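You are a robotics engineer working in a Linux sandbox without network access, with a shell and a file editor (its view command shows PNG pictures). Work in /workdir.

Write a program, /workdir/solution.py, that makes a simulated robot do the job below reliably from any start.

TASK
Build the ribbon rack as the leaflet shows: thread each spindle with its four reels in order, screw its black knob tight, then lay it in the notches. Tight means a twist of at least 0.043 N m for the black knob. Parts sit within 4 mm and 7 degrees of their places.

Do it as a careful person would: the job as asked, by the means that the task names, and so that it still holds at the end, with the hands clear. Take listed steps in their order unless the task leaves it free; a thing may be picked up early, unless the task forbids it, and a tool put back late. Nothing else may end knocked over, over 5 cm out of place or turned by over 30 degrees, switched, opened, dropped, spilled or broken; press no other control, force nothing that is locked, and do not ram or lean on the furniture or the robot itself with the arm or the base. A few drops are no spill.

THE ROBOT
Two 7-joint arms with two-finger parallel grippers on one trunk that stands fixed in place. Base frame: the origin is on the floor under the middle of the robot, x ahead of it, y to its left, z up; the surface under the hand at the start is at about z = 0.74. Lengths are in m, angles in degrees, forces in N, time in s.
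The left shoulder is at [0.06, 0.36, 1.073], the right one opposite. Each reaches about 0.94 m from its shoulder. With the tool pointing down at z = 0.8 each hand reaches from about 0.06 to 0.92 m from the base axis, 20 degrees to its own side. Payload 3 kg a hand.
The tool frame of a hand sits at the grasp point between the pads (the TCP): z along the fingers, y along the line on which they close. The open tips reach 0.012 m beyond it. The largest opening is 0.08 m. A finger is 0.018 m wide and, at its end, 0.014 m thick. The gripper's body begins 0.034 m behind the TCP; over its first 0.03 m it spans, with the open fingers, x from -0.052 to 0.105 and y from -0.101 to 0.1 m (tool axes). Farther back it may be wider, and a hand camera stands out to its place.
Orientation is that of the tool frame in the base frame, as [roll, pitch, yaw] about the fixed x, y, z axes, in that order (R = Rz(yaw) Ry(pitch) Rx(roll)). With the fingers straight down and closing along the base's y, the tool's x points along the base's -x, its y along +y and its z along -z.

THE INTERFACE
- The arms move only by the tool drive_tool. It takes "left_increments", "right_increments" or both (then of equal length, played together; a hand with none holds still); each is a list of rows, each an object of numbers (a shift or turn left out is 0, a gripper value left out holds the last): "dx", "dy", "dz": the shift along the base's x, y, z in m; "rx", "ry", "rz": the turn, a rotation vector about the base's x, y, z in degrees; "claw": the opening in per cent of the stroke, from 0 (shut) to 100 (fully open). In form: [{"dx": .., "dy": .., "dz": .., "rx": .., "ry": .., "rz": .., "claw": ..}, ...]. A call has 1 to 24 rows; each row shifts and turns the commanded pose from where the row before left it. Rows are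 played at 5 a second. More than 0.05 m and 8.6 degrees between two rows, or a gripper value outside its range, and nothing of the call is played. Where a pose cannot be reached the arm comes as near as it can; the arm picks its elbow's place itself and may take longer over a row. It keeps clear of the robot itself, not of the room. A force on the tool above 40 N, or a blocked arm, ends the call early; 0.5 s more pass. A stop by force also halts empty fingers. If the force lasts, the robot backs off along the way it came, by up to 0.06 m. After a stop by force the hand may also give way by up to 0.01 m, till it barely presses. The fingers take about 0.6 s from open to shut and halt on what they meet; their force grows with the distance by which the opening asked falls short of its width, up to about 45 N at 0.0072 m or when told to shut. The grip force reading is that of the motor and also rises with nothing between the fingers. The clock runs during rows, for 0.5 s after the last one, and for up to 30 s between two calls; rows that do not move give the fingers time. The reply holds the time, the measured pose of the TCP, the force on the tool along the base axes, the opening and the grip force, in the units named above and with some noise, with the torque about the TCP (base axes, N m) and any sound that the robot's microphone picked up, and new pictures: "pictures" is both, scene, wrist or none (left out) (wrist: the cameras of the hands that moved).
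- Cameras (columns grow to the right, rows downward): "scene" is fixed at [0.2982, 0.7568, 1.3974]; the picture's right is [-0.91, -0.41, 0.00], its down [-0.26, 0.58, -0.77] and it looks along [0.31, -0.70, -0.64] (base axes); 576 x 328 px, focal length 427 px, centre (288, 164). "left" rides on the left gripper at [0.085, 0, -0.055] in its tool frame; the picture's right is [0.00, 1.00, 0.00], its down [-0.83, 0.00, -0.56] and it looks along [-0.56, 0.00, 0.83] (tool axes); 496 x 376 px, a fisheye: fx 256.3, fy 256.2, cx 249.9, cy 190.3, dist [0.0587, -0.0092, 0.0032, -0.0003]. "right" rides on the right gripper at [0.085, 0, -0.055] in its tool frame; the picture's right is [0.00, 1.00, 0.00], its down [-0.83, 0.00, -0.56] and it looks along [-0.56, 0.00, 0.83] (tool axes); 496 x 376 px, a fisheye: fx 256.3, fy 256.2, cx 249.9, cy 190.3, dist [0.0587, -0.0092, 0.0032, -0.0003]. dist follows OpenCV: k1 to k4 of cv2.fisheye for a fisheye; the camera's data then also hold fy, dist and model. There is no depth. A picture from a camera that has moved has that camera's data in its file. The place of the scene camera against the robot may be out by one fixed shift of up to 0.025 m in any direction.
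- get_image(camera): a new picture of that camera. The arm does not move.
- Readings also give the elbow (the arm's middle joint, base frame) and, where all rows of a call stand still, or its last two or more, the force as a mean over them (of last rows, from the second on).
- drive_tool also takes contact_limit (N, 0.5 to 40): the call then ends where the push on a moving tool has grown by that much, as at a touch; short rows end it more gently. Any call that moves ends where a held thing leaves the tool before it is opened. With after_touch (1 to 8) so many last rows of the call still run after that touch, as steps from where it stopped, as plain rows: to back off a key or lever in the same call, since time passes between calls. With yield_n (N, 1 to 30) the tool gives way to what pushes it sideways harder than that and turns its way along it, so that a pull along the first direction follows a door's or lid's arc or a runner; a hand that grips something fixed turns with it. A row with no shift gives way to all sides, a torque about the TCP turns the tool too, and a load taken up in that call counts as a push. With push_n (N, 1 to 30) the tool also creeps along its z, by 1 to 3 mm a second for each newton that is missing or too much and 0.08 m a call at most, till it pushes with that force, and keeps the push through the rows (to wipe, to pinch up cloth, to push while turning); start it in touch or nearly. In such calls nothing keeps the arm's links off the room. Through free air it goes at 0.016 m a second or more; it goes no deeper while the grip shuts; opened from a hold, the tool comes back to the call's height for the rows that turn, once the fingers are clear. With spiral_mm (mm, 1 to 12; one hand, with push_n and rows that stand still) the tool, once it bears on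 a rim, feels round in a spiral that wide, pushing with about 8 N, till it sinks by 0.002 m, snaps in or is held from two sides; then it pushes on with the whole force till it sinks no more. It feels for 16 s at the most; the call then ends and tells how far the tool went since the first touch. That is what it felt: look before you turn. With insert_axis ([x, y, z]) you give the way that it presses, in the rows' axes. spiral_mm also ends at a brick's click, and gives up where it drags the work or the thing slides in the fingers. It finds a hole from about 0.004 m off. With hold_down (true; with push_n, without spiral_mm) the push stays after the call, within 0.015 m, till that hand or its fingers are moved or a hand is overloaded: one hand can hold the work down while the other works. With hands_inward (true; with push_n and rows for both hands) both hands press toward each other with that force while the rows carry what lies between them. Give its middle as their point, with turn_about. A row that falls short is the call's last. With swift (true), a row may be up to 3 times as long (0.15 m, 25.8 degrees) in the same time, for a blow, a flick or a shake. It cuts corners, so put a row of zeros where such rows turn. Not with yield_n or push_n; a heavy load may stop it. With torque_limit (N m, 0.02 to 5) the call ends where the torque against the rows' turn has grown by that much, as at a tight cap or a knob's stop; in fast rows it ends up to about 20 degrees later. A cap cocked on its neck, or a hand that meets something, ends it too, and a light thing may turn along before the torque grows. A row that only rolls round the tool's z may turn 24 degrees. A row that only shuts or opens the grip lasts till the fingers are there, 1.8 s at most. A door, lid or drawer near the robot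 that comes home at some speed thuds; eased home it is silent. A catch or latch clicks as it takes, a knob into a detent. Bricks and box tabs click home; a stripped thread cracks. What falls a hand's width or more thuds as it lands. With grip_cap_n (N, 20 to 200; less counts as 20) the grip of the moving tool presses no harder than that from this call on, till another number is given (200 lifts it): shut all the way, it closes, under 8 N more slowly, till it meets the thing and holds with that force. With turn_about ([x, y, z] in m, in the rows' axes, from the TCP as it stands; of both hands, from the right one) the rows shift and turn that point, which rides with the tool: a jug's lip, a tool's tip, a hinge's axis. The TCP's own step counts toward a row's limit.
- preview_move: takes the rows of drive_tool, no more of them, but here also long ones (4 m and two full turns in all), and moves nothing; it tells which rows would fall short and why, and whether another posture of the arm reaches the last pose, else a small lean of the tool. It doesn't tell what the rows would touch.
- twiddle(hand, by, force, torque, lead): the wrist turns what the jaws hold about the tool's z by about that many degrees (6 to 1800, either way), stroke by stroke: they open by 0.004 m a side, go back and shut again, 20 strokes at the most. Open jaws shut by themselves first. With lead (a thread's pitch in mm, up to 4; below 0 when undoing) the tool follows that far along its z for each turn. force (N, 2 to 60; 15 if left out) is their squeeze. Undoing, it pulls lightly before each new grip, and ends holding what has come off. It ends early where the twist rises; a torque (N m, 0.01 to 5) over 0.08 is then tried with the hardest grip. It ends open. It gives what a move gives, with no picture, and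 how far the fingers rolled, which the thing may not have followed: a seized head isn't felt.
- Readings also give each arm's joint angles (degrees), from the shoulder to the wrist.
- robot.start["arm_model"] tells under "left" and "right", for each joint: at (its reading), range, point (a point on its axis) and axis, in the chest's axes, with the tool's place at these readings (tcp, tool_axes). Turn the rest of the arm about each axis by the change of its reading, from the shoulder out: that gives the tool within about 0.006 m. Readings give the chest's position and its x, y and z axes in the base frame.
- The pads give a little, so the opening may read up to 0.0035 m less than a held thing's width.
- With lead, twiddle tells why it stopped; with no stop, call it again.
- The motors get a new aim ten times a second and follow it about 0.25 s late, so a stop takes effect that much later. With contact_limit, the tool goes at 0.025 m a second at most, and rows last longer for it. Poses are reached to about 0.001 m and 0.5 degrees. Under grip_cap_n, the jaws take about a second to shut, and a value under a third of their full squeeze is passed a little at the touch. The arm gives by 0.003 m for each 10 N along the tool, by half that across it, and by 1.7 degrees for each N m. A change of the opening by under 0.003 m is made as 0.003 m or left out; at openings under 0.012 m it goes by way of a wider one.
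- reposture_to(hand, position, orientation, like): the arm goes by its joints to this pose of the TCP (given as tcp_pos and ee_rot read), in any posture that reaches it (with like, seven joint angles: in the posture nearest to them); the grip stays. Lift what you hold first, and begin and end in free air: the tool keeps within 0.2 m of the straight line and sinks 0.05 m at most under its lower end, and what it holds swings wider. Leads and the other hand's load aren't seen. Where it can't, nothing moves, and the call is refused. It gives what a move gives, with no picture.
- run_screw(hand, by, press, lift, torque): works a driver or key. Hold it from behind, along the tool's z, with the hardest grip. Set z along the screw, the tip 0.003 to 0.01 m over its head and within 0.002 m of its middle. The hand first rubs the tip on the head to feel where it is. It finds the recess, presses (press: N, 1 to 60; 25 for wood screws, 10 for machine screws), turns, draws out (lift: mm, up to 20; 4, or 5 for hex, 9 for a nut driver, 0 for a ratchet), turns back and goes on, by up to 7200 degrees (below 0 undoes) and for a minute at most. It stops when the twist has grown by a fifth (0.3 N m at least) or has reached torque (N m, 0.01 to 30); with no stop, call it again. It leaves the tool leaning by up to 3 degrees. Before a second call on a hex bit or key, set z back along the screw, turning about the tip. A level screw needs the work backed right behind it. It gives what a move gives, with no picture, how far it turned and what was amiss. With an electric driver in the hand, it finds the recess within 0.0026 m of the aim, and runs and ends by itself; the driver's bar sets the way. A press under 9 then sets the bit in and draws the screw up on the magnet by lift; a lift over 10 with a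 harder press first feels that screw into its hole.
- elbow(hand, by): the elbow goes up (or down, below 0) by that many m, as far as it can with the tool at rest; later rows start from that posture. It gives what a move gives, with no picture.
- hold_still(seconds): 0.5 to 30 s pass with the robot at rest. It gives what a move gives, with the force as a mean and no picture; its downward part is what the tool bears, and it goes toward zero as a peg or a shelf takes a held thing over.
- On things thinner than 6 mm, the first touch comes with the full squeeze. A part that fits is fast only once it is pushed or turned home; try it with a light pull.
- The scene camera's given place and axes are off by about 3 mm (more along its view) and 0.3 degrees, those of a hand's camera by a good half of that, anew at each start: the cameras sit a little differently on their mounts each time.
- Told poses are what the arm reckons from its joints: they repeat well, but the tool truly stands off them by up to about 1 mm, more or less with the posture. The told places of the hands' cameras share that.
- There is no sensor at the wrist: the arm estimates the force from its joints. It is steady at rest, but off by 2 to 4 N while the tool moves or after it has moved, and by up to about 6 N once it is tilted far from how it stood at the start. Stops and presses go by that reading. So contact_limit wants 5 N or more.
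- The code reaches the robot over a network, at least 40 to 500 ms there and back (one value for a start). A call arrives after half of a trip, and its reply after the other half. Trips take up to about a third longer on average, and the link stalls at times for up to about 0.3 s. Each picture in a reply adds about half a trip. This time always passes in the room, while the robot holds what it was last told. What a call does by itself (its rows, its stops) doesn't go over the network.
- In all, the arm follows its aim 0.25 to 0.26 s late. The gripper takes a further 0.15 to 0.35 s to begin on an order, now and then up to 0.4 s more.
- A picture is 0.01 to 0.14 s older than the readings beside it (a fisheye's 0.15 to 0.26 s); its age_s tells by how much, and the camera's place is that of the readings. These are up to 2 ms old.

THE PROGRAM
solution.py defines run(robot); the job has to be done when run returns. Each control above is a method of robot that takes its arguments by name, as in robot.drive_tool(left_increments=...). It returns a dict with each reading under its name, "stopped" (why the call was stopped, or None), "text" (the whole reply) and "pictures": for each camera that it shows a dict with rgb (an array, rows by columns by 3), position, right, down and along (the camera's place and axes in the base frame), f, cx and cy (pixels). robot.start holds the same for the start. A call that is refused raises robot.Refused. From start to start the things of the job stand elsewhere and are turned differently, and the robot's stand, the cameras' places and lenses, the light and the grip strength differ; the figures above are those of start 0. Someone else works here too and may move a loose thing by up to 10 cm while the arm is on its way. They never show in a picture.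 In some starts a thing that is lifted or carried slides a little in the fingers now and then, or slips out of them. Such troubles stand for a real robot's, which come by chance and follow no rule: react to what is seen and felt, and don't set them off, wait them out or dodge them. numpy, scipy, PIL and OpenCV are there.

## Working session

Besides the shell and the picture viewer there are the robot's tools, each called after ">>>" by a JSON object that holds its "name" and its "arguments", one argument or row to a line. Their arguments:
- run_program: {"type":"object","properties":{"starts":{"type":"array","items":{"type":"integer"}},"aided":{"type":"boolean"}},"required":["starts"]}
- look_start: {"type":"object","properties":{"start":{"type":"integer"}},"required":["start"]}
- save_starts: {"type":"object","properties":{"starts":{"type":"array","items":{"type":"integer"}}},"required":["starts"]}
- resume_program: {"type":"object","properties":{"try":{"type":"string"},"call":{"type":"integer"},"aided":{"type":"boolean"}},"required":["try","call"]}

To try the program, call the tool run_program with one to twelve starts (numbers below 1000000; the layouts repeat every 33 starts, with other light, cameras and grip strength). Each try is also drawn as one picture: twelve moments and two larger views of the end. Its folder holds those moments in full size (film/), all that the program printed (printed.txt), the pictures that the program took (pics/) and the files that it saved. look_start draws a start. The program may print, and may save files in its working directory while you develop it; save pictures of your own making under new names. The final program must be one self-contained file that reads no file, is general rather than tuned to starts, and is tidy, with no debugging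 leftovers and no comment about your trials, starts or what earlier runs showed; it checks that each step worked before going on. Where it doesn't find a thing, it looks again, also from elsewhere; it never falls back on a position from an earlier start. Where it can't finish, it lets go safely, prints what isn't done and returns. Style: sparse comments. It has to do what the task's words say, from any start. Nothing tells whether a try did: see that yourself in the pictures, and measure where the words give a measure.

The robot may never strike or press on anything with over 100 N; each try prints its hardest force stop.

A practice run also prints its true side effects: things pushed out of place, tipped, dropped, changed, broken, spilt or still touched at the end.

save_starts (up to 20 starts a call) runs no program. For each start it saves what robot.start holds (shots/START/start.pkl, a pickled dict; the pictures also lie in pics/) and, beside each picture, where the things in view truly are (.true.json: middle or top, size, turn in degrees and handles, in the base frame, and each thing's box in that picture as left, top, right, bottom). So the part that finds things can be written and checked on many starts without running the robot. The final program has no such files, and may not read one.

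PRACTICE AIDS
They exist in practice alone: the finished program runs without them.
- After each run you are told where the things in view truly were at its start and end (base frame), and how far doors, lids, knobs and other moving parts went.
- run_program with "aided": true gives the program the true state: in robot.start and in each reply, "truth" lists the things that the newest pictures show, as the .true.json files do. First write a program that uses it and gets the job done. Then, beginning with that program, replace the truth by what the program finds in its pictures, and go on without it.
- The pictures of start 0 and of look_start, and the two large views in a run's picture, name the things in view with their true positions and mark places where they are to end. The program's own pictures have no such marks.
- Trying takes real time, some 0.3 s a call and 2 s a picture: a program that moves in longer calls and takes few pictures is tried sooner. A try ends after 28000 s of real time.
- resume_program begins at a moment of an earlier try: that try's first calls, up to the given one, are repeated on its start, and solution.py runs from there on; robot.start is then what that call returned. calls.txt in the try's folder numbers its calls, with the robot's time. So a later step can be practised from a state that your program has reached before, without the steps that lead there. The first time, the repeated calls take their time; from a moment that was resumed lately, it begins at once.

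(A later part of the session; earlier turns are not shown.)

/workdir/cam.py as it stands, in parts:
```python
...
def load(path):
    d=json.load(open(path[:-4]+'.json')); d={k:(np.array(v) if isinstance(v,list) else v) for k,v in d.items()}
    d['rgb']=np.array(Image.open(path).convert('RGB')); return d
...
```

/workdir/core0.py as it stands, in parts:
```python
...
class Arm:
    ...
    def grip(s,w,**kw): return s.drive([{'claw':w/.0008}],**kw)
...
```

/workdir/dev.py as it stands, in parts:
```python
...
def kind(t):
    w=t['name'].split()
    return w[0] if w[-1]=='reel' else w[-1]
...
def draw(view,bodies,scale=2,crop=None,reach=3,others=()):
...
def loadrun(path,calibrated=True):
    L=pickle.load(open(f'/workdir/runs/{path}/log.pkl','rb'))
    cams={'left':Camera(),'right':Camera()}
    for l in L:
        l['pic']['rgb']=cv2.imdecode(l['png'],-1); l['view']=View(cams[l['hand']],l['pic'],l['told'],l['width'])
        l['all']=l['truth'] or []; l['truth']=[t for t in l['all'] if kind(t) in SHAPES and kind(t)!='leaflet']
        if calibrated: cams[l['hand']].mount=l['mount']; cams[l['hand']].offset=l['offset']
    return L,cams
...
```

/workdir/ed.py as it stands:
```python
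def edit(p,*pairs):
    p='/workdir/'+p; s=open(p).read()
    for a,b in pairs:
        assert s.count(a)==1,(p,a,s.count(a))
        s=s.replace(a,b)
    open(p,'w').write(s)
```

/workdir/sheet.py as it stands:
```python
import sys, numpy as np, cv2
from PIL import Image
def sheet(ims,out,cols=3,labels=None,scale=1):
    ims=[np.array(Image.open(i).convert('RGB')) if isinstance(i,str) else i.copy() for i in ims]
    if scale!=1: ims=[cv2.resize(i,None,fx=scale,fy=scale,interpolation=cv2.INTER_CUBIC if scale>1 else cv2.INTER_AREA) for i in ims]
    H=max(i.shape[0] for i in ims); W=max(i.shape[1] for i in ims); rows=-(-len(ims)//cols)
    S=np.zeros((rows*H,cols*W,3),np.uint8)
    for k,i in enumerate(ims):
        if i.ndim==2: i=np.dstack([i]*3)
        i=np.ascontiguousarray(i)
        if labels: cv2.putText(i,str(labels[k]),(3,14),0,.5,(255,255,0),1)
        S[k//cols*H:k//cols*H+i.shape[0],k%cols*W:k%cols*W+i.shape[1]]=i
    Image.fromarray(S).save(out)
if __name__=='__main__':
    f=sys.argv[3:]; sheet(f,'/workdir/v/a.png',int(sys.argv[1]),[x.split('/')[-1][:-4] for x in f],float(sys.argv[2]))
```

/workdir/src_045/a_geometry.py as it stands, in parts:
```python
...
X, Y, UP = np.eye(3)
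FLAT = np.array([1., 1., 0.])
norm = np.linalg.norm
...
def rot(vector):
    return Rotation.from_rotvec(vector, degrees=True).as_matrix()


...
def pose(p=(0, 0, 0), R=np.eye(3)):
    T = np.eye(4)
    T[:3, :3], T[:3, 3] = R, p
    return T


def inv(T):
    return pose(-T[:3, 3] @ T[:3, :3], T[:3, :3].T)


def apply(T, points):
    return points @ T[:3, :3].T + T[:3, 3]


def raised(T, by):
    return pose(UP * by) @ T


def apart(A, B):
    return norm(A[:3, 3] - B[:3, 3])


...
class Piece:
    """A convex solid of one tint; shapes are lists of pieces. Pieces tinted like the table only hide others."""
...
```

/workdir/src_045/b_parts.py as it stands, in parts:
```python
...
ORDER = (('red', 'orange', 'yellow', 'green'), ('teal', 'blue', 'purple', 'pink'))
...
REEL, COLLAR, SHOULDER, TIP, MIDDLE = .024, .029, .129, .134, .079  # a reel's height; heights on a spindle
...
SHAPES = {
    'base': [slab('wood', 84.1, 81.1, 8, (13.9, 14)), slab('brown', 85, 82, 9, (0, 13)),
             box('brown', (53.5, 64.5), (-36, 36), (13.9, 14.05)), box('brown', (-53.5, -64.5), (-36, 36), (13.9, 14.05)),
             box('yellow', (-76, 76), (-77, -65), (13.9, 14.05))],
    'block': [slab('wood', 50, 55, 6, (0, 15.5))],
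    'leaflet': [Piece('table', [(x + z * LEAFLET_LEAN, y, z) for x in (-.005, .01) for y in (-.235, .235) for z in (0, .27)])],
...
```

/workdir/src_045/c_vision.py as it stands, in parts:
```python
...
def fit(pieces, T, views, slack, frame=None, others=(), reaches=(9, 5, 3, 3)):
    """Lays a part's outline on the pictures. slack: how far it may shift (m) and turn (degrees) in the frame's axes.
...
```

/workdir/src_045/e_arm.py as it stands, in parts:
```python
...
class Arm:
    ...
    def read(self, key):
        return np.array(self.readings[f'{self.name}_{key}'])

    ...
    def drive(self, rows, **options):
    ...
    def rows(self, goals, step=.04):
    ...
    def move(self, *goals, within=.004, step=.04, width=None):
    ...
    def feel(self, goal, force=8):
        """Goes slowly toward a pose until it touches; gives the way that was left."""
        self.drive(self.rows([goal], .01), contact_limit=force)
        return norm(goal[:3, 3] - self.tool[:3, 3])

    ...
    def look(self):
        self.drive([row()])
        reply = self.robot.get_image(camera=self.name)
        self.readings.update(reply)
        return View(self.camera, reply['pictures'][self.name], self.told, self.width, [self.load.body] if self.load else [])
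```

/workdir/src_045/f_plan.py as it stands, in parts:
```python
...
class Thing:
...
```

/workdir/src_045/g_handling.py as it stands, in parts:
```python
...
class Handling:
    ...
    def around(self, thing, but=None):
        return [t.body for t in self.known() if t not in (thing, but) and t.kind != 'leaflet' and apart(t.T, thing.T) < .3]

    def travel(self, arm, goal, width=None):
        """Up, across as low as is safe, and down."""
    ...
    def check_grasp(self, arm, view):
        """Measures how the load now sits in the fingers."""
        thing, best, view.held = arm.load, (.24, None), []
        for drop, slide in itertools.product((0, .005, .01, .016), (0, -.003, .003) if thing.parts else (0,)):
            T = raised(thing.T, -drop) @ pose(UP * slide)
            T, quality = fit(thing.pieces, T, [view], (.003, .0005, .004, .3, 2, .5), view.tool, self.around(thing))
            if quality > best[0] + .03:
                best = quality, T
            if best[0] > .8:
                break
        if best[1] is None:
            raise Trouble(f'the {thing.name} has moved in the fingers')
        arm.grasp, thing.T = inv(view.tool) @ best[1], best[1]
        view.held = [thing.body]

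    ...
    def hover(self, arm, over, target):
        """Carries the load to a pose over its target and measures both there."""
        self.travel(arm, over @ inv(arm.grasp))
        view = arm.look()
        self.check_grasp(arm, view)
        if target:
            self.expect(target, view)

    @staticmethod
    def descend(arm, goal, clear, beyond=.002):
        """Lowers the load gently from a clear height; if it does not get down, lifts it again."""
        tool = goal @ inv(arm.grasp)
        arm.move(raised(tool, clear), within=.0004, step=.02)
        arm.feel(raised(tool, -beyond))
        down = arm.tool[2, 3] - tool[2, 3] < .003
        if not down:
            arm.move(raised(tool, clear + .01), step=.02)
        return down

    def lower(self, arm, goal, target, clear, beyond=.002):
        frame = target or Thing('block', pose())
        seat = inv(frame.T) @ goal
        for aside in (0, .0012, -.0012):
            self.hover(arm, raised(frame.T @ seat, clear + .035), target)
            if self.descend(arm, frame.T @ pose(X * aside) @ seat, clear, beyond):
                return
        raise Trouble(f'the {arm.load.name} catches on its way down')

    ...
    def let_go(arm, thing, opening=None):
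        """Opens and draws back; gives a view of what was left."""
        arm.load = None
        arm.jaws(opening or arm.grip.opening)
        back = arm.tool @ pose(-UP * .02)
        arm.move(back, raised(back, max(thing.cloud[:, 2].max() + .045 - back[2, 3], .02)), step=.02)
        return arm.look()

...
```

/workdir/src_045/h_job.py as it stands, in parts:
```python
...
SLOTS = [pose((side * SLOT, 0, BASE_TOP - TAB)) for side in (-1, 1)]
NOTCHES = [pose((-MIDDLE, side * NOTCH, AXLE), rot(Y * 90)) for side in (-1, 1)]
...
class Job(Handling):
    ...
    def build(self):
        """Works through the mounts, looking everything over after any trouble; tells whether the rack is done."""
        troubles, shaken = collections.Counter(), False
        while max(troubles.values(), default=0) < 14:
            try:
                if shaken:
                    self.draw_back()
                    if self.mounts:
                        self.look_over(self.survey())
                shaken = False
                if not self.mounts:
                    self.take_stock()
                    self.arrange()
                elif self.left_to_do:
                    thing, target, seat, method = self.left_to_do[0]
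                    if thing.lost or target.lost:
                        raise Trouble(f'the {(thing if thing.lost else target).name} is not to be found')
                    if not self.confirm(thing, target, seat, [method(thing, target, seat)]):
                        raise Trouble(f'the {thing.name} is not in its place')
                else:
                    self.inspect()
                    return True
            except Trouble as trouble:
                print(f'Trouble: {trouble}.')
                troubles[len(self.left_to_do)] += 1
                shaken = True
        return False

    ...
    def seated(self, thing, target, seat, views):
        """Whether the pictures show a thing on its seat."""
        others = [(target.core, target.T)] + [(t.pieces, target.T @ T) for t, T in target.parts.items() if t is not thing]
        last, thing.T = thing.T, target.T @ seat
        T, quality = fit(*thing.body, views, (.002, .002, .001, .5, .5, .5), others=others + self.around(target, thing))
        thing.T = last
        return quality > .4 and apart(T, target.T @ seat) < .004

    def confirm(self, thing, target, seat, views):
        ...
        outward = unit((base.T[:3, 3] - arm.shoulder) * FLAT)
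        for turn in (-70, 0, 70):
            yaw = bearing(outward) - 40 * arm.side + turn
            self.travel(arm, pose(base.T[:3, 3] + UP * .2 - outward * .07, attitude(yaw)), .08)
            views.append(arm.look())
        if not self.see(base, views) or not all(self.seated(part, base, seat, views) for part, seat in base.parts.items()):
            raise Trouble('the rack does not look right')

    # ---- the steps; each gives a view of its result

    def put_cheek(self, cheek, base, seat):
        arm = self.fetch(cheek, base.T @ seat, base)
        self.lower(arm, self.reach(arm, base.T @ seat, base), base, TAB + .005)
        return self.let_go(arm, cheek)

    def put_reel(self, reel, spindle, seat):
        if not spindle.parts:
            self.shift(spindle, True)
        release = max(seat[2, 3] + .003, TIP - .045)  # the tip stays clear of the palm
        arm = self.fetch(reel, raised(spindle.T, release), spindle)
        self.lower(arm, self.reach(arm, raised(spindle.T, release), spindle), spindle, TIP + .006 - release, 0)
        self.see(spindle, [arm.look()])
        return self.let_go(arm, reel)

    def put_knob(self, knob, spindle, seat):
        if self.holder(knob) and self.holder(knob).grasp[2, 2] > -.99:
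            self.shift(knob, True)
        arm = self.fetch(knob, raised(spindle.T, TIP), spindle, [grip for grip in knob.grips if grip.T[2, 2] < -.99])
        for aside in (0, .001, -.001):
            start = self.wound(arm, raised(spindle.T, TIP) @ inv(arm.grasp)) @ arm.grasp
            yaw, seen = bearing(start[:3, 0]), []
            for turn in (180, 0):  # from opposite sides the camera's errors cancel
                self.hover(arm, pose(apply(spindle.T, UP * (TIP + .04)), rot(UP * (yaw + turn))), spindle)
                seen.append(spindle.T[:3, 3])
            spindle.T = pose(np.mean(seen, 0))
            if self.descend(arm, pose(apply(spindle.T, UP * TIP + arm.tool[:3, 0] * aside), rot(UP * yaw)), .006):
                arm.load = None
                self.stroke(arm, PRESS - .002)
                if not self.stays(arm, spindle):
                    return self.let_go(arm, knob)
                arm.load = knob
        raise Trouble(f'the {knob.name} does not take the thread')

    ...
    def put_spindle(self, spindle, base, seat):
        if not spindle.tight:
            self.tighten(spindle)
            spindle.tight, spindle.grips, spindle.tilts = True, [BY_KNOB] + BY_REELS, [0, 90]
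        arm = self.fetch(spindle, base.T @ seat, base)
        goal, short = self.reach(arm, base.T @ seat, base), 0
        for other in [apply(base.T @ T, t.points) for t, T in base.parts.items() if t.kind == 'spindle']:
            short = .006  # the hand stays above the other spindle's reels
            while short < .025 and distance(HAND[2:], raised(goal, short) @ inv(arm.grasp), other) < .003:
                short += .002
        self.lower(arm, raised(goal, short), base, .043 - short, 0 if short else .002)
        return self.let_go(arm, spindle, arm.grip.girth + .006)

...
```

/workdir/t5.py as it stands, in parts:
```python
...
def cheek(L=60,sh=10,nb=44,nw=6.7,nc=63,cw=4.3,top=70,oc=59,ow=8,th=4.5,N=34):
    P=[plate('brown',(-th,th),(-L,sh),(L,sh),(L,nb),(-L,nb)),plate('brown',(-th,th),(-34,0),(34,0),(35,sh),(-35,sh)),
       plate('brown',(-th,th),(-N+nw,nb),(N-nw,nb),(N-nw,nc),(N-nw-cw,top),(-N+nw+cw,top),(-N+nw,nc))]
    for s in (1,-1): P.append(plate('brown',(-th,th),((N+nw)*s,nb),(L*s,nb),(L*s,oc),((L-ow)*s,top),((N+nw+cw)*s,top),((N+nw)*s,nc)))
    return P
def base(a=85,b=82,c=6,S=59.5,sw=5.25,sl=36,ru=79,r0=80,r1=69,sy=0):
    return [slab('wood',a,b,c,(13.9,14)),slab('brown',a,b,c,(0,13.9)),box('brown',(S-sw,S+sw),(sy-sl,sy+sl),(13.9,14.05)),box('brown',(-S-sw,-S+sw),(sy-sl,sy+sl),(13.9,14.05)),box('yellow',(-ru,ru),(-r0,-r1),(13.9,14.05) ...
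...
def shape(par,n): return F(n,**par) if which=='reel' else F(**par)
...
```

View /workdir/v/a.png

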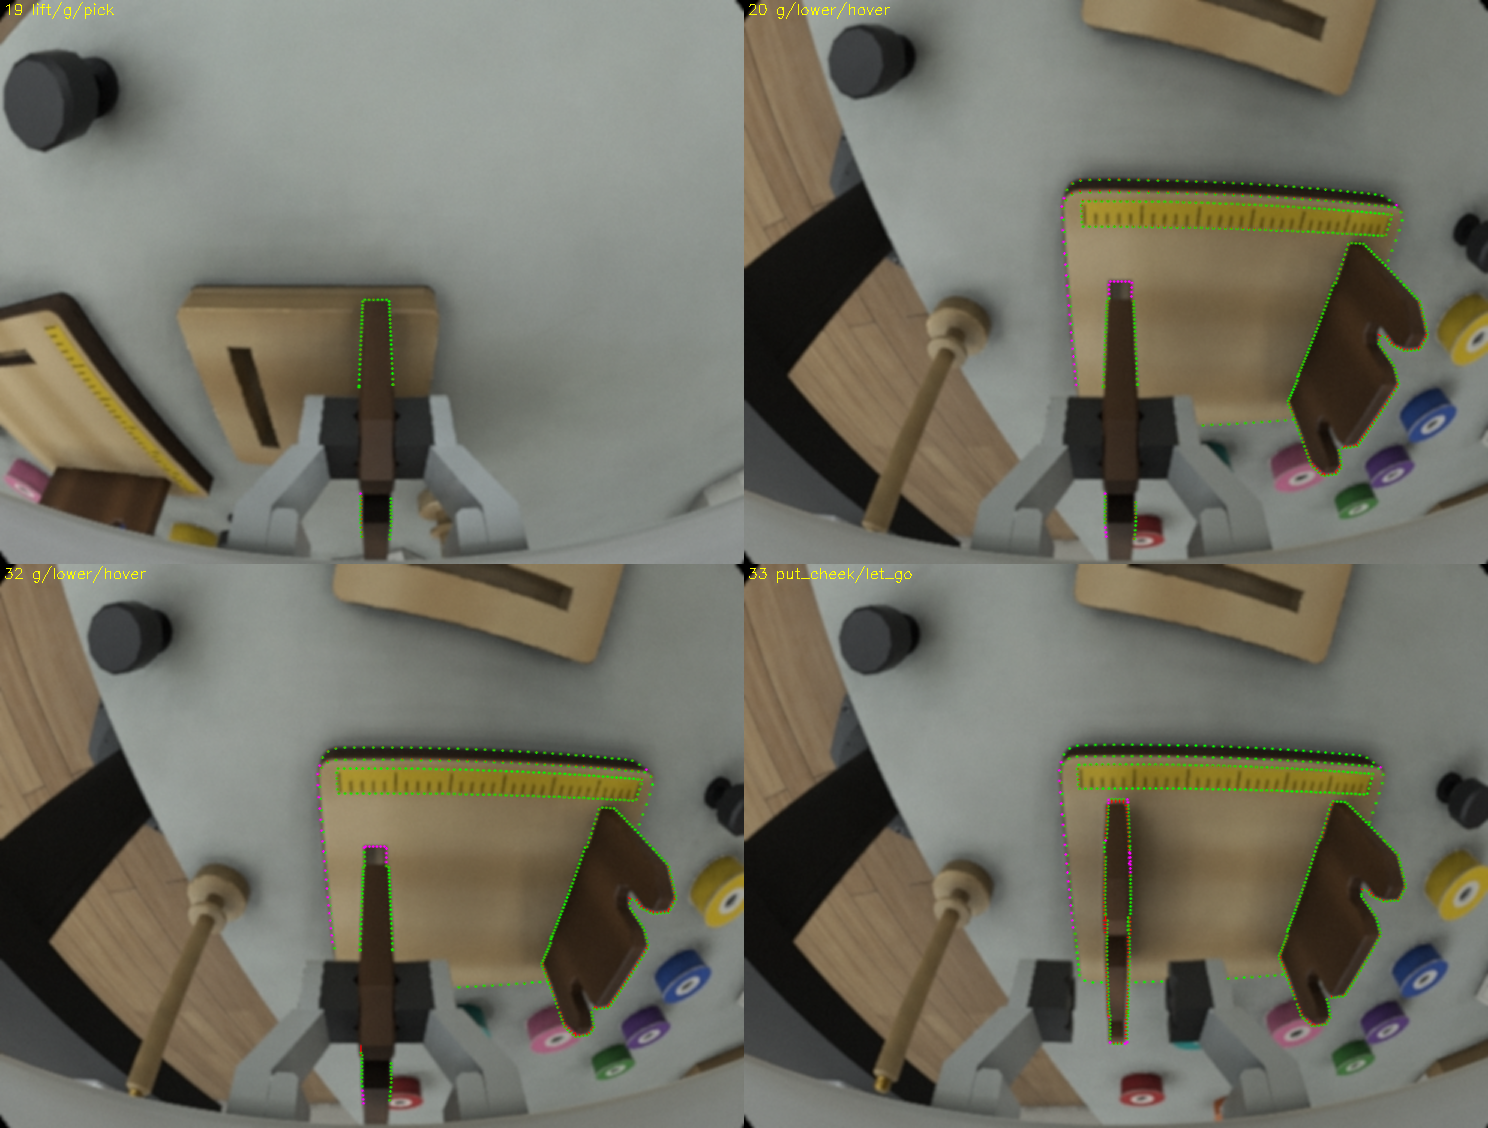

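```bash
cd /workdir && cat > t38.py <<'E'
import pickle,numpy as np
np.set_printoptions(precision=2,suppress=True,linewidth=160)
O=sum((pickle.load(open(f'/tmp/g{i}.pkl','rb')) for i in (0,1)),[])
for k in ('cheek','reel','knob','spindle'):
    A=[o for o in O if o[2]==k]
    d=np.array([np.linalg.norm(o[5]['free'][0]-o[5]['none'][0]) for o in A])
    print(k,len(A),'moved pct',np.percentile(d,[50,90,97]),'largest',np.sort(d)[-6:])
    for th in (0,.003):
        E=np.array([o[5]['free' if x>th*1e3 else 'none'][0] for o,x in zip(A,d)])
        print('   ',th,'mean',E.mean(0),'p90',np.percentile(abs(E),90,0),'p98',np.percentile(abs(E),98,0))
E
python3 t38.py
cat > t39.py <<'E'
# seating statistics on the inspection views
from dev import *
runs=[d[5:-8] for d in sorted(glob.glob('runs/0[234]*/log.pkl')) if d[5:8] in ('024','031','035','036','045','021')][int(sys.argv[1])::2]
out=[]
for r in runs:
    try: L,_=loadrun(r)
    except Exception as e: continue
    I=[l for l in L if 'inspect' in l['tag']][-3:]
    if len(I)<3: continue
    l=I[-1]; base=[t for t in l['things'] if t[0]=='base'][0]
    B=Thing('base',base[1]); ex=[Piece(a,b) for a,b in base[2]]
    V=[x['view'] for x in I]
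    Tb,qb=fit(B.core+ex,B.T,V,(.006,.006,0,0,0,4))
    Tc,qc=fit(B.core,B.T,V,(.006,.006,0,0,0,4),others=[(ex,B.T)])
    spind=[p for p in ex if p.tint!='brown']
    for i in (0,1):
        G=Tb@SLOTS[i]; oth=[(B.core+spind,Tb),(SHAPES['cheek'],Tb@SLOTS[1-i])]
        tr=[x for x in l['truth'] if kind(x)=='cheek']
        c=min((np.array(x['centre']) for x in tr),key=lambda c:norm(c-apply(G,UP*.035))) if tr else np.zeros(3)
        res=[]
        for slack in ((.002,.002,.001,.5,.5,.5),(.002,.004,.004,.5,.5,.5)):
            T,q=fit(SHAPES['cheek'],G,V,slack,G,oth)
            res.append(np.r_[(inv(G)@T)[:3,3]*1e3,q])
        out.append((r,i,c[2],res))
pickle.dump(out,open(f'/tmp/s{sys.argv[1]}.pkl','wb'))
E
(python3 t39.py 0 & python3 t39.py 1; wait)
python3 - <<'E'
import pickle,numpy as np
np.set_printoptions(precision=2,suppress=True,linewidth=160)
O=sum((pickle.load(open(f'/tmp/s{i}.pkl','rb')) for i in (0,1)),[])
G=[o for o in O if abs(o[2]-.781)<.0015]
print(len(O),len(G))
for k in (0,1):
    E=np.array([o[3][k] for o in G]); print(np.percentile(E,[0,5,50,95,100],0))
for o in O:
    if abs(o[2]-.781)>=.0015: print(o)
E
```

```text
cheek 79 moved pct [1.24 2.18 2.43] largest [2.24 2.32 2.37 2.46 2.81 4.55]
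    0 mean [-0.8   0.34  1.3 ] p90 [1.54 0.86 2.24] p98 [2.7  1.26 3.24]
    0.003 mean [-0.51  0.32  0.2 ] p90 [1.33 0.86 0.75] p98 [2.15 1.3  2.18]
reel 269 moved pct [0.69 1.27 2.02] largest [2.19 2.19 2.23 2.54 3.84 4.01]
    0 mean [ 0.71  0.27 -0.22] p90 [1.5  0.82 0.78] p98 [2.   1.06 1.05]
    0.003 mean [0.08 0.28 0.05] p90 [1.12 0.85 0.6 ] p98 [1.59 1.07 0.83]
knob 79 moved pct [0.72 1.67 2.68] largest [ 1.89  1.96  2.15  2.95  3.29 10.75]
    0 mean [-0.67  0.24  0.51] p90 [1.46 0.97 1.12] p98 [2.34 1.18 1.42]
    0.003 mean [-0.16  0.24  0.07] p90 [1.11 0.97 0.6 ] p98 [2.59 1.21 1.14]
spindle 65 moved pct [0.44 1.03 1.34] largest [1.09 1.2  1.21 1.33 1.44 1.45]
    0 mean [-0.29  0.13  0.33] p90 [1.12 0.53 1.04] p98 [1.57 1.   1.48]
    0.003 mean [-0.01  0.11  0.1 ] p90 [0.87 0.61 0.56] p98 [1.46 1.01 0.89]
104 103
[[-0.88 -0.96 -1.56  0.5 ]
 [-0.69 -0.61 -0.99  0.57]
 [-0.08  0.07 -0.62  0.69]
 [ 0.61  0.53 -0.23  0.83]
 [ 1.07  0.7  -0.03  0.87]]
[[-0.85 -1.49 -2.12  0.49]
 [-0.75 -0.72 -1.69  0.6 ]
 [-0.09  0.09 -0.96  0.69]
 [ 0.73  0.63 -0.39  0.83]
 [ 1.28  0.85 -0.06  0.88]]
('045_start94', 1, np.float64(0.786), [array([-0.88, -2.5 ,  0.76,  0.42]), array([-0.44, -3.32,  3.3 ,  0.47])])
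```

```bash
cd /workdir && cat > t40.py <<'E'
# seating statistics: oblique view of the first cheek; spindles after release and in the inspection
from dev import *
runs=[d[5:-8] for d in sorted(glob.glob('runs/0[234]*/log.pkl')) if d[5:8] in ('024','031','035','036','045','021')][int(sys.argv[1])::2]
out=[]
SL=(.003,.003,.004,.5,.5,.5)
def test(tag,r,pieces,G,V,oth,frame):
    res=[]
    for off in ((0,0,0),(0,.0048,-.005),(0,-.0048,-.005),(0,0,-.005),(0,.004,-.008)):
        H=frame@pose(off)@inv(frame)@G
        T,q=fit(pieces,H,V,SL,None,oth)
        c=np.mean([p.centre for p in pieces],0)
        res.append(np.r_[(apply(T,c)-apply(H,c))@frame[:3,:3]*1e3,q])
    out.append((tag,r,res))
def loaded(k):
    s=Thing('spindle',pose(R=rot(Y*90)))
    for i,t in enumerate(ORDER[k]): s.parts[Thing(t,pose())]=pose(UP*(COLLAR+i*REEL))
    s.parts[Thing('knob',pose())]=pose(UP*SHOULDER)
    return s.pieces
for r in runs:
    try: L,_=loadrun(r)
    except Exception as e: continue
    I=[l for l in L if 'inspect' in l['tag']][-3:]
    if len(I)<3 or r=='045_start94': continue
    C=[l for l in L if 'put_cheek/let_go' in l['tag']]
    if len(C)==2:
        l=C[1]; B=[t[1] for t in l['things'] if t[0]=='base'][0]
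        i=int(norm(l['told'][:2,3]-(B@SLOTS[1])[:2,3])>norm(l['told'][:2,3]-(B@SLOTS[0])[:2,3]))
        test('cheek oblique',r,SHAPES['cheek'],B@SLOTS[i],[l['view']],[(SHAPES['base'],B),(SHAPES['cheek'],B@SLOTS[1-i])],B)
        test('cheek end-on',r,SHAPES['cheek'],B@SLOTS[1-i],[l['view']],[(SHAPES['base'],B),(SHAPES['cheek'],B@SLOTS[i])],B)
    C=[l for l in L if 'put_spindle/let_go' in l['tag']]
    if len(C)==2:
        for k,l in enumerate(C):
            B=[t[1] for t in l['things'] if t[0]=='base'][0]
            oth=[(SHAPES['base'],B)]+[(SHAPES['cheek'],B@s) for s in SLOTS]+[(loaded(0),B@NOTCHES[0])]*k
            test('spindle release',r,loaded(k),B@NOTCHES[k],[l['view']],oth,B)
    base=[t for t in I[-1]['things'] if t[0]=='base'][0]; ex=[Piece(a,b) for a,b in base[2]]; V=[x['view'] for x in I]
    B,qb=fit(SHAPES['base']+ex,base[1],V,(.006,.006,0,0,0,4))
    for k in (0,1):
        oth=[(SHAPES['base'],B)]+[(SHAPES['cheek'],B@s) for s in SLOTS]+[(loaded(1-k),B@NOTCHES[1-k])]
        test('spindle inspect',r,loaded(k),B@NOTCHES[k],V,oth,B)
pickle.dump(out,open(f'/tmp/s{sys.argv[1]}.pkl','wb'))
E
(python3 t40.py 0 & python3 t40.py 1; wait)
cat > t41.py <<'E'
import pickle,numpy as np
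np.set_printoptions(precision=2,suppress=True,linewidth=200)
O=sum((pickle.load(open(f'/tmp/s{i}.pkl','rb')) for i in (0,1)),[])
for tag in dict.fromkeys(o[0] for o in O):
    E=np.array([o[2] for o in O if o[0]==tag]); print(tag,len(E))
    for j in range(E.shape[1]):
        print('  ',j,*(f'{n} {np.percentile(E[:,j,k],[0,5,50,95,100])}' for k,n in enumerate('xyzq')))
E
python3 t41.py
```

```text
cheek oblique 51
   0 x [-1.84 -1.53 -0.63  1.23  1.4 ] y [-1.15 -0.82  0.24  1.    1.31] z [-8.26 -7.91 -1.35 -0.61  3.22] q [0.47 0.57 0.87 0.92 0.93]
   1 x [-2.34 -2.11 -0.52  1.42  2.55] y [-5.57 -5.22 -4.4  -3.13 -1.63] z [-4.01 -3.58  3.39  4.28  6.63] q [0.45 0.56 0.86 0.91 0.92]
   2 x [-1.95 -1.75 -0.51  1.81  1.9 ] y [2.61 3.34 4.94 5.74 5.84] z [-3.67 -3.01  3.56  4.24  4.45] q [0.42 0.55 0.86 0.91 0.92]
   3 x [-1.97 -1.74 -0.74  1.39  1.81] y [-1.06 -0.89  0.26  1.14  2.04] z [-3.39 -3.27  3.52  4.26  7.31] q [0.47 0.56 0.87 0.91 0.93]
   4 x [-2.44 -2.11 -0.39  1.59  2.46] y [-5.   -4.49 -3.61 -2.2  -1.95] z [-0.98 -0.84  6.25  7.21  7.27] q [0.52 0.56 0.86 0.9  0.92]
cheek end-on 51
   0 x [-0.87 -0.45 -0.05  0.39  0.89] y [-1.16 -0.41 -0.02  0.56  1.12] z [-2.01 -1.45 -0.47  0.05  0.27] q [0.72 0.75 0.94 0.96 0.96]
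   1 x [-0.86 -0.45 -0.05  0.37  1.03] y [-4.94 -4.67 -4.22 -0.79  0.88] z [-0.26  1.02  3.81  4.77  5.34] q [0.64 0.74 0.93 0.95 0.96]
   2 x [-0.87 -0.49 -0.05  0.39  0.83] y [-0.04  0.62  4.53  4.83  5.35] z [0.12 1.08 4.04 5.   5.41] q [0.67 0.7  0.94 0.96 0.96]
   3 x [-0.87 -0.45 -0.05  0.37  0.92] y [-1.   -0.59  0.06  0.84  0.91] z [-0.36  0.96  3.99  4.67  4.86] q [0.72 0.75 0.94 0.96 0.96]
   4 x [-0.86 -0.45 -0.05  0.38  1.02] y [-4.47 -4.16 -3.33 -0.99  0.68] z [0.66 1.3  6.49 7.32 7.54] q [0.63 0.73 0.93 0.95 0.96]
spindle release 94
   0 x [-1.82 -1.49 -0.47  0.66  1.88] y [-2.22 -1.13 -0.17  0.6   2.65] z [-1.57 -0.75  1.34  2.45  2.65] q [0.61 0.65 0.73 0.79 0.84]
   1 x [-1.52 -1.33 -0.3   0.98  2.17] y [-7.05 -5.91 -4.98 -4.2  -2.14] z [3.37 4.16 6.01 7.28 7.53] q [0.6  0.65 0.73 0.79 0.84]
   2 x [-1.53 -1.33 -0.34  0.89  2.23] y [2.56 3.69 4.6  5.39 7.47] z [3.36 4.19 6.04 7.28 7.52] q [0.6  0.65 0.73 0.78 0.83]
   3 x [-1.43 -1.32 -0.31  0.96  2.19] y [-2.24 -1.11 -0.18  0.59  2.67] z [3.36 4.18 6.02 7.29 7.55] q [0.63 0.65 0.73 0.79 0.84]
   4 x [-1.29 -1.24 -0.21  1.14  2.36] y [-6.24 -5.1  -4.17 -3.42 -1.34] z [ 6.33  6.97  8.9  10.2  10.41] q [0.59 0.65 0.73 0.78 0.84]
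spindle inspect 102
   0 x [-2.75 -1.39  0.04  1.53  3.09] y [-2.19 -1.23 -0.16  0.54  1.05] z [-3.37 -1.71 -0.64  0.51  0.76] q [0.62 0.66 0.73 0.78 0.84]
   1 x [-2.84 -1.34  0.05  1.54  3.09] y [-6.92 -6.   -4.92 -4.24 -3.67] z [1.62 3.25 4.28 5.32 5.52] q [0.62 0.66 0.73 0.78 0.84]
   2 x [-2.72 -1.36  0.05  1.54  3.23] y [2.44 3.48 4.61 5.29 5.82] z [1.43 3.17 4.31 5.48 5.7 ] q [0.61 0.66 0.73 0.78 0.84]
   3 x [-2.78 -1.37  0.04  1.54  3.15] y [-2.27 -1.25 -0.17  0.53  1.09] z [1.5  3.24 4.27 5.41 5.59] q [0.62 0.66 0.72 0.78 0.84]
   4 x [-2.83 -1.35  0.06  1.54  3.16] y [-6.2  -5.21 -4.11 -3.43 -2.86] z [4.52 6.18 7.26 8.23 8.49] q [0.62 0.66 0.72 0.78 0.84]
```

```bash
cd /workdir && python3 - <<'E'
from dev import *
O=sum((pickle.load(open(f'/tmp/s{i}.pkl','rb')) for i in (0,1)),[])
ims=[];lab=[]
for tag,r,res in O:
    if tag=='cheek oblique' and (res[0][2]<-3 or res[0][2]>0):
        print(r,res[0].round(2))
        L,_=loadrun(r); l=[l for l in L if 'put_cheek/let_go' in l['tag']][1]; B=[t[1] for t in l['things'] if t[0]=='base'][0]
        ims.append(draw(l['view'],[(SHAPES['base'],B)]+[(SHAPES['cheek'],B@s) for s in SLOTS],1)); lab.append(r)
sheet(ims[:6],'v/a.png',3,lab[:6])
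E
```

```text
021_start5 [ 1.39  1.23 -7.96  0.56]
045_start92 [ 1.14  0.08 -8.26  0.63]
031_start34 [ 0.77  0.27 -7.93  0.56]
031_start38 [ 0.52  0.97 -7.86  0.57]
035_start61 [-0.7   1.31  3.22  0.47]
035_start63 [-1.26 -0.36 -7.25  0.59]
036_start71 [ 0.99  0.81 -7.89  0.57]
```

View /workdir/v/a.png

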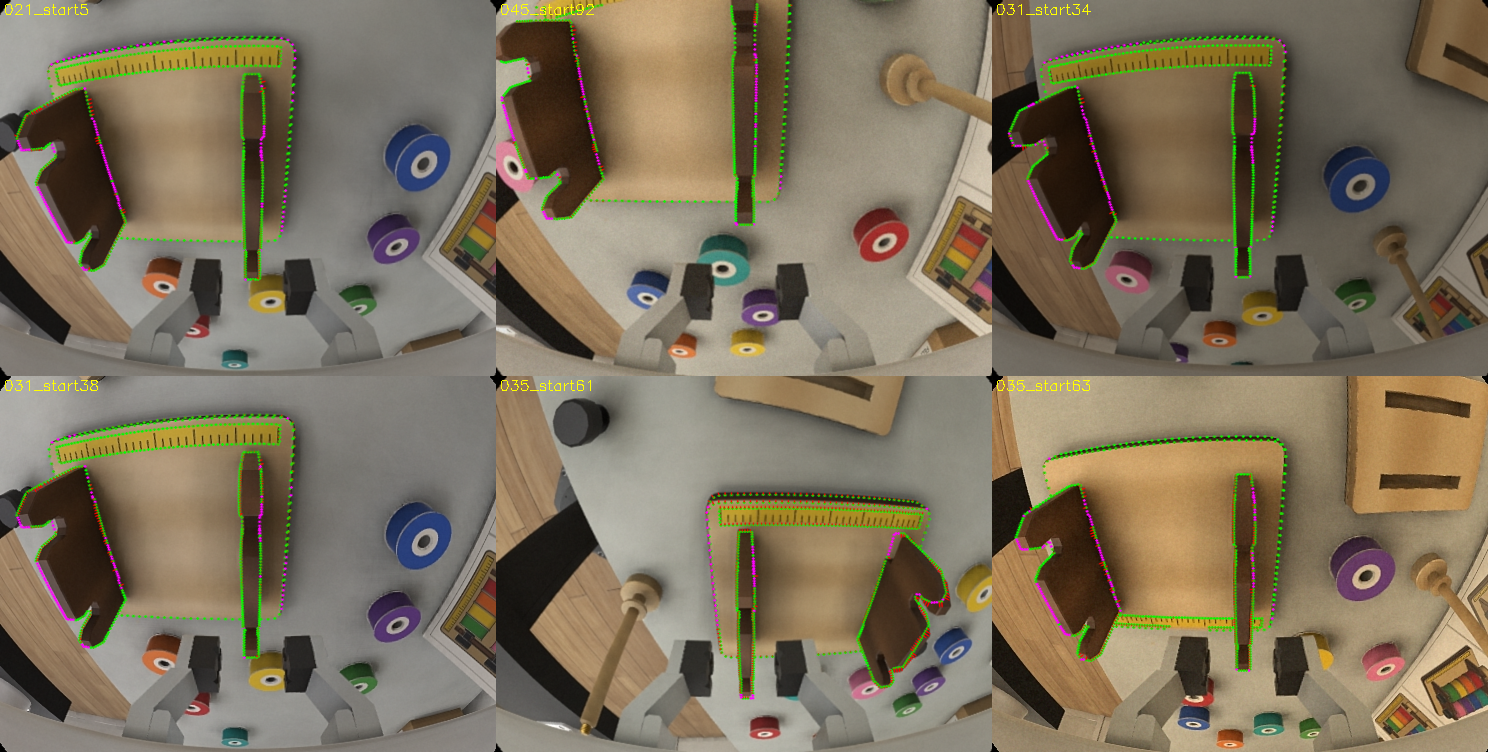

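```bash
cd /workdir && python3 - <<'E'
s=open('t40.py').read()
a=s.index("        test('cheek oblique'"); b=s.index("pickle.dump")
s=s[:a]+"""        o=[(SHAPES['base'],B)]
        for name,SL in (('wide',(.003,.003,.004,.5,.5,.5)),('mid',(.002,.002,.002,.5,.5,.5)),('tight',(.002,.002,.001,.5,.5,.5))):
            test('cheek both '+name,r,SHAPES['cheek'],B@SLOTS[i],[C[0]['view'],l['view']],o,B)
"""+s[b:]
open('t42.py','w').write(s)
E
(python3 t42.py 0 & python3 t42.py 1; wait); python3 t41.py
python3 - <<'E'
import pickle,numpy as np
O=sum((pickle.load(open(f'/tmp/s{i}.pkl','rb')) for i in (0,1)),[])
for tag,r,res in O:
    if 'wide' in tag and (res[0][2]>0.5 or res[0][2]<-3 or res[1][2]<2): print(r,*[x.round(1) for x in res[:3]])
L=pickle.load(open('/workdir/runs/035_start61/log.pkl','rb'))
for n,l in enumerate(L):
    if 'put_cheek/let_go' in l['tag'] or 'put_spindle/let_go' in l['tag']: print(n,[(t['centre'],t['foot_top_z']) for t in l['truth'] if t['name'].endswith('cheek')])
E
```

```text
cheek both wide 51
   0 x [-1.23 -0.73 -0.08  0.68  0.89] y [-1.   -0.65  0.09  0.78  1.03] z [-1.95 -1.43 -0.74 -0.06  3.79] q [0.64 0.68 0.88 0.93 0.94]
   1 x [-1.22 -0.72 -0.05  0.69  0.89] y [-5.73 -5.41 -4.66 -3.72 -3.36] z [-3.02 -2.5   4.14  4.91  7.41] q [0.63 0.66 0.88 0.93 0.94]
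   2 x [-1.24 -0.71 -0.06  0.67  0.9 ] y [3.67 4.1  4.85 5.48 5.8 ] z [-3.02 -2.5   4.14  4.76  4.98] q [0.61 0.65 0.89 0.93 0.94]
   3 x [-1.23 -0.7  -0.05  0.68  0.89] y [-1.03 -0.65  0.1   0.95  1.06] z [-3.02 -2.5   4.15  4.91  7.65] q [0.63 0.65 0.88 0.93 0.94]
   4 x [-1.27 -0.73 -0.04  0.69  0.89] y [-4.88 -4.61 -3.87 -2.95 -2.56] z [-0.05  0.47  7.12  7.77  7.96] q [0.6  0.65 0.88 0.93 0.94]
cheek both mid 51
   0 x [-1.2  -0.72 -0.07  0.67  0.88] y [-0.95 -0.63  0.09  0.9   1.01] z [-1.91 -1.41 -0.73 -0.06  2.82] q [0.63 0.68 0.88 0.93 0.94]
   1 x [-1.2  -0.7  -0.05  0.66  0.87] y [-5.47 -5.32 -4.61 -3.63 -3.1 ] z [-2.94 -2.41  4.07  4.81  5.06] q [0.6  0.66 0.88 0.93 0.94]
   2 x [-1.26 -0.72 -0.07  0.63  0.9 ] y [3.58 4.06 4.78 5.33 5.61] z [-2.92 -2.42  4.04  4.66  4.91] q [0.59 0.65 0.88 0.93 0.94]
   3 x [-1.22 -0.7  -0.06  0.65  0.89] y [-1.03 -0.64  0.1   0.92  1.14] z [-2.94 -2.43  4.09  4.81  5.02] q [0.61 0.65 0.88 0.93 0.94]
   4 x [-1.25 -0.7  -0.04  0.67  0.88] y [-4.69 -4.4  -3.82 -2.9  -2.51] z [-0.04  0.46  6.99  7.63  7.82] q [0.58 0.65 0.88 0.93 0.94]
cheek both tight 51
   0 x [-1.18 -0.72 -0.06  0.65  0.88] y [-0.92 -0.63  0.09  0.92  1.13] z [-1.76 -1.35 -0.64 -0.06  0.7 ] q [0.62 0.68 0.88 0.93 0.94]
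   1 x [-1.23 -0.72 -0.08  0.61  0.85] y [-5.45 -5.25 -4.59 -3.72 -3.16] z [-2.3  -1.86  3.66  4.33  4.43] q [0.58 0.65 0.87 0.91 0.92]
   2 x [-1.31 -0.71 -0.05  0.6   0.9 ] y [3.54 4.06 4.75 5.26 5.57] z [-2.39 -1.93  3.74  4.31  4.52] q [0.58 0.64 0.87 0.92 0.93]
   3 x [-1.27 -0.73 -0.09  0.6   0.88] y [-1.03 -0.6   0.07  0.87  1.04] z [-2.37 -1.91  3.68  4.33  4.47] q [0.59 0.65 0.87 0.92 0.92]
   4 x [-1.24 -0.78 -0.15  0.65  0.96] y [-4.7  -4.28 -3.79 -2.97 -2.57] z [-0.13  0.32  5.57  6.49  6.7 ] q [0.5  0.65 0.78 0.86 0.87]
021_start5 [ 0.7  0.9 -0.8  0.7] [ 0.7 -3.6 -2.4  0.7] [ 0.7  5.6 -2.4  0.6]
024_start19 [-0.1  0.2 -0.9  0.7] [-0.1 -4.7 -1.1  0.7] [-0.1  4.9  4.1  0.7]
045_start92 [ 0.4  0.2 -0.9  0.8] [ 0.4 -4.6 -2.6  0.7] [ 0.4  4.9 -2.7  0.7]
031_start34 [-0.1 -0.  -0.5  0.7] [-0.  -4.6 -2.2  0.6] [-0.1  4.8 -2.3  0.6]
031_start38 [ 0.7  1.  -1.2  0.7] [ 0.7 -3.6 -3.   0.7] [ 0.7  5.8 -3.   0.7]
035_start61 [-0.2  0.6  3.8  0.6] [-0.3 -3.4  7.4  0.6] [-0.2  5.3  1.9  0.6]
035_start63 [-0.6 -0.2 -0.4  0.7] [-0.6 -5.  -1.7  0.7] [-0.6  4.5 -1.7  0.7]
036_start71 [ 0.5  0.6 -1.1  0.7] [ 0.6 -4.1 -2.6  0.7] [ 0.5  5.3 -2.6  0.7]
57 [([0.665, 0.256, 0.783], [0.748, 0.818]), ([0.689, 0.032, 0.786], [0.746, 0.827])]
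78 [([0.572, 0.057, 0.781], [0.746, 0.816]), ([0.688, 0.033, 0.786], [0.746, 0.827])]
136 [([0.572, 0.057, 0.781], [0.745, 0.816]), ([0.688, 0.032, 0.781], [0.745, 0.816])]
279 [([0.572, 0.057, 0.781], [0.745, 0.816]), ([0.688, 0.032, 0.781], [0.745, 0.816])]
```

```bash
cd /workdir && cat > e46.py <<'E'
from ed import edit
edit('src/g_handling.py',
('''        """Measures how the load now sits in the fingers."""
''','''        """Measures how the load now sits in the fingers; a single part keeps the pose it was picked in unless it has slid."""
'''),
('''        arm.grasp, thing.T = inv(view.tool) @ best[1], best[1]
        view.held''','''        if thing.parts or apart(best[1], thing.T) > .003:
            arm.grasp, thing.T = inv(view.tool) @ best[1], best[1]
        view.held'''),
('''    def descend(arm, goal, clear, beyond=.002):
        """Lowers the load gently from a clear height; if it does not get down, lifts it again."""
        tool = goal @ inv(arm.grasp)
        arm.move(raised(tool, clear), within=.0004, step=.02)
        arm.feel(raised(tool, -beyond))
        down = arm.tool[2, 3] - tool[2, 3] < .003
        if not down:
            arm.move(raised(tool, clear + .01), step=.02)
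        return down
''','''    def descend(arm, goal, clear, beyond=.002, short=.003):
        """Lowers the load gently from a clear height; if it stops short, lifts it again."""
        tool = goal @ inv(arm.grasp)
        arm.move(raised(tool, clear), within=.0004, step=.02)
        arm.feel(raised(tool, -beyond))
        down = arm.tool[2, 3] - tool[2, 3] < short
        if not down:
            arm.move(raised(tool, clear + .01), step=.02)
        return down
'''),
('''        frame = target or Thing('block', pose())
        seat = inv(frame.T) @ goal
        for aside in (0, .0012, -.0012):
            self.hover(arm, raised(frame.T @ seat, clear + .035), target)
            if self.descend(arm, frame.T @ pose(X * aside) @ seat, clear, beyond):
                return
''','''        """Feels for the way in. What stops a little high everywhere has slid in the fingers and is down."""
        frame = target or Thing('block', pose())
        seat = inv(frame.T) @ goal
        for aside, short in [(way, .003) for way in (0 * X, .002 * Y, -.002 * Y, .0012 * X, -.0012 * X)] + [(0 * X, .012)]:
            self.hover(arm, raised(frame.T @ seat, clear + .035), target)
            if self.descend(arm, frame.T @ pose(aside) @ seat, clear, beyond, short):
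                return
'''))
edit('src/h_job.py',
("[method(thing, target, seat)]","method(thing, target, seat)"),
('''        last, thing.T = thing.T, target.T @ seat
        T, quality = fit(*thing.body, views, (.002, .002, .001, .5, .5, .5), others=others + self.around(target, thing))
        thing.T = last
        return quality > .4 and apart(T, target.T @ seat) < .004
''','''        last, thing.T, cheek = thing.T, target.T @ seat, thing.kind == 'cheek'
        slack = .002, .002, .002 if cheek else .001, .5, .5, .5
        T, quality = fit(*thing.body, views, slack, others=others + self.around(target, thing))
        off, thing.T = (T - thing.T)[:3, 3], last
        perched = cheek and (norm(off[:2]) > .0028 or off[2] > .002)
        return quality > .4 and norm(off) < .004 and not perched
'''),
("each gives a view of its result","each gives views of its result"),
('''        return self.let_go(arm, cheek)
''','''        edge_on = self.let_go(arm, cheek)
        self.travel(arm, pose((base.T - cheek.T)[:3, 3] * FLAT * 1.5) @ arm.tool)
        return [edge_on, arm.look()]
'''),
("return self.let_go(arm, reel)","return [self.let_go(arm, reel)]"),
("return self.let_go(arm, knob)","return [self.let_go(arm, knob)]"),
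("return self.let_go(arm, spindle, arm.grip.girth + .006)","return [self.let_go(arm, spindle, arm.grip.girth + .006)]"))
E
PYTHONPATH=. python3 e46.py
cat > ex24.py <<'E'

def run(robot):
    job = Job(robot); arm = job.arms[0]
    def show(tag):
        r = arm.robot.get_image(camera='left'); arm.readings.update(r)
        c = min((t for t in r['truth'] if t['name'].endswith('cheek')), key=lambda t: norm(t['centre'] - arm.tool[:3, 3]))
        print(tag, arm.tool[:3, 3].round(4), arm.read('force'), arm.read('ft_torque'), c['centre'], c['foot_top_z'], c['yaw'])
    show('start')
    top = arm.tool
    print([(t['centre'], t['yaw']) for t in arm.readings['truth'] if 'base' in t['name']])
    along = rot(UP * -86) @ Y; across = rot(UP * -86) @ X
    for a, b in ((0, 0), (0, 0), (.001, 0), (.002, 0), (.003, 0), (.004, 0), (-.001, 0), (-.002, 0), (.001, .001), (.001, -.001), (.001, .002), (.001, -.002)):
        T = pose(along * a + across * b) @ top
        arm.move(T, within=.0004)
        s = arm.drive(arm.rows([raised(T, -.015)], .01), contact_limit=8)
        show(f'{a} {b} {str(s)[:40]}')
        arm.move(T)
E
python3 build.py ex24.py
```

```text
(no output)
```

>>> {"name": "resume_program", "arguments": {
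  "try": "runs/045_start91",
  "call": 71,
  "aided": true
}}

```text
start 91: the program ran to its end; ended at 230 s after 73 calls; force stops 0; side effects: rack cheek is still touched; picture: runs/046_start91/film.png
truly, at the start (base frame, m): rack base middle [0.686, 0.166, 0.747], turned -86.0 degrees; notched cheek middle [0.759, 0.36, 0.783], turned -90.0 degrees; notched cheek middle [0.758, 0.306, 0.783], turned -90.0 degrees; wooden spindle middle [0.518, 0.365, 0.807], turned 98.0 degrees; red ribbon reel middle [0.541, -0.168, 0.752], turned -90.0 degrees; orange ribbon reel middle [0.748, 0.005, 0.752], turned 49.0 degrees; yellow ribbon reel middle [0.511, -0.011, 0.752], turned 4.0 degrees; green ribbon reel middle [0.535, 0.193, 0.752], turned 72.0 degrees; wooden spindle middle [0.656, 0.323, 0.807], turned -48.0 degrees; teal ribbon reel middle [0.642, -0.172, 0.752], turned -59.0 degrees; blue ribbon reel middle [0.621, -0.013, 0.752], turned 49.0 degrees; purple ribbon reel middle [0.737, -0.129, 0.752], turned 60.0 degrees; pink ribbon reel middle [0.824, 0.203, 0.752], turned 97.0 degrees; black knob middle [0.742, 0.424, 0.755], turned 49.0 degrees; black knob middle [0.855, 0.371, 0.755], turned -91.0 degrees; cheek block middle [0.759, 0.333, 0.748], turned -90.0 degrees
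truly, at the end (base frame, m): rack base middle [0.685, 0.167, 0.747], turned -87.0 degrees; notched cheek middle [0.69, 0.11, 0.796], turned -87.0 degrees; notched cheek middle [0.758, 0.306, 0.783], turned -90.0 degrees; wooden spindle middle [0.518, 0.365, 0.807], turned 98.0 degrees; red ribbon reel middle [0.541, -0.168, 0.752], turned -90.0 degrees; orange ribbon reel middle [0.748, 0.005, 0.752], turned 49.0 degrees; yellow ribbon reel middle [0.511, -0.011, 0.752], turned 4.0 degrees; green ribbon reel middle [0.535, 0.193, 0.752], turned 72.0 degrees; wooden spindle middle [0.656, 0.323, 0.807], turned -48.0 degrees; teal ribbon reel middle [0.642, -0.172, 0.752], turned -59.0 degrees; blue ribbon reel middle [0.621, -0.013, 0.752], turned 49.0 degrees; purple ribbon reel middle [0.737, -0.129, 0.752], turned 60.0 degrees; pink ribbon reel middle [0.824, 0.203, 0.752], turned 97.0 degrees; black knob middle [0.742, 0.424, 0.755], turned 49.0 degrees; black knob middle [0.855, 0.371, 0.755], turned -91.0 degrees; cheek block middle [0.759, 0.333, 0.748], turned -90.0 degrees
start [0.6897 0.1079 0.8198] [ 0.5 -0.8 -1.8] [ 0.07 -0.03  0.13] [0.689, 0.108, 0.796] [0.759, 0.832] -87.0
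[([0.686, 0.166, 0.747], -86.0)]
0 0 None [0.69   0.1077 0.8053] [-0.2 -1.8  2.1] [0.13 0.06 0.29] [0.69, 0.107, 0.781] [0.746, 0.817] -87.0
0 0 None [0.6899 0.1078 0.8054] [ 0.  -1.7  0.1] [ 0.21 -0.05  0.17] [0.69, 0.108, 0.781] [0.746, 0.817] -87.0
0.001 0 None [0.6909 0.108  0.8049] [-1.3 -1.1  0.9] [0.04 0.01 0.22] [0.69, 0.107, 0.781] [0.746, 0.816] -87.0
0.002 0 stopped in row 3 (left hand): the force  [0.692  0.1083 0.8113] [-0.7 -0.9 -0.8] [-0.05 -0.09  0.11] [0.691, 0.108, 0.787] [0.752, 0.823] -87.0
0.003 0 stopped in row 2 (left hand): the force  [0.6926 0.1079 0.8124] [ 0.4 -1.2 -1. ] [0.19 0.08 0.18] [0.692, 0.108, 0.788] [0.753, 0.824] -87.0
0.004 0 stopped in row 3 (left hand): the force  [0.6938 0.1082 0.813 ] [ 1.1 -0.4 -1. ] [0.06 0.12 0.12] [0.694, 0.108, 0.789] [0.754, 0.825] -87.0
-0.001 0 None [0.6884 0.1079 0.8045] [ 1.3 -1.2  0.9] [ 0.15 -0.03  0.26] [0.688, 0.108, 0.781] [0.746, 0.816] -87.0
-0.002 0 None [0.6883 0.1075 0.8044] [ 1.3 -0.8  1.9] [0.07 0.05 0.21] [0.688, 0.107, 0.781] [0.745, 0.816] -86.0
0.001 0.001 stopped in row 2 (left hand): the force  [0.691  0.1075 0.8129] [ 0.9 -0.8 -0.1] [0.13 0.01 0.14] [0.691, 0.107, 0.789] [0.754, 0.825] -87.0
0.001 -0.001 stopped in row 2 (left hand): the force  [0.6907 0.1099 0.8131] [ 0.5  0.1 -0.8] [ 0.06 -0.09  0.12] [0.69, 0.109, 0.789] [0.754, 0.825] -86.0
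0.001 0.002 stopped in row 3 (left hand): the force  [0.6914 0.1057 0.8129] [ 0.8 -0.5 -0.3] [0.03 0.01 0.13] [0.691, 0.106, 0.789] [0.754, 0.825] -87.0
0.001 -0.002 stopped in row 3 (left hand): the force  [0.6909 0.11   0.8126] [ 0.1 -0.5 -0.8] [ 0.06 -0.06  0.02] [0.69, 0.11, 0.789] [0.754, 0.825] -86.0
```

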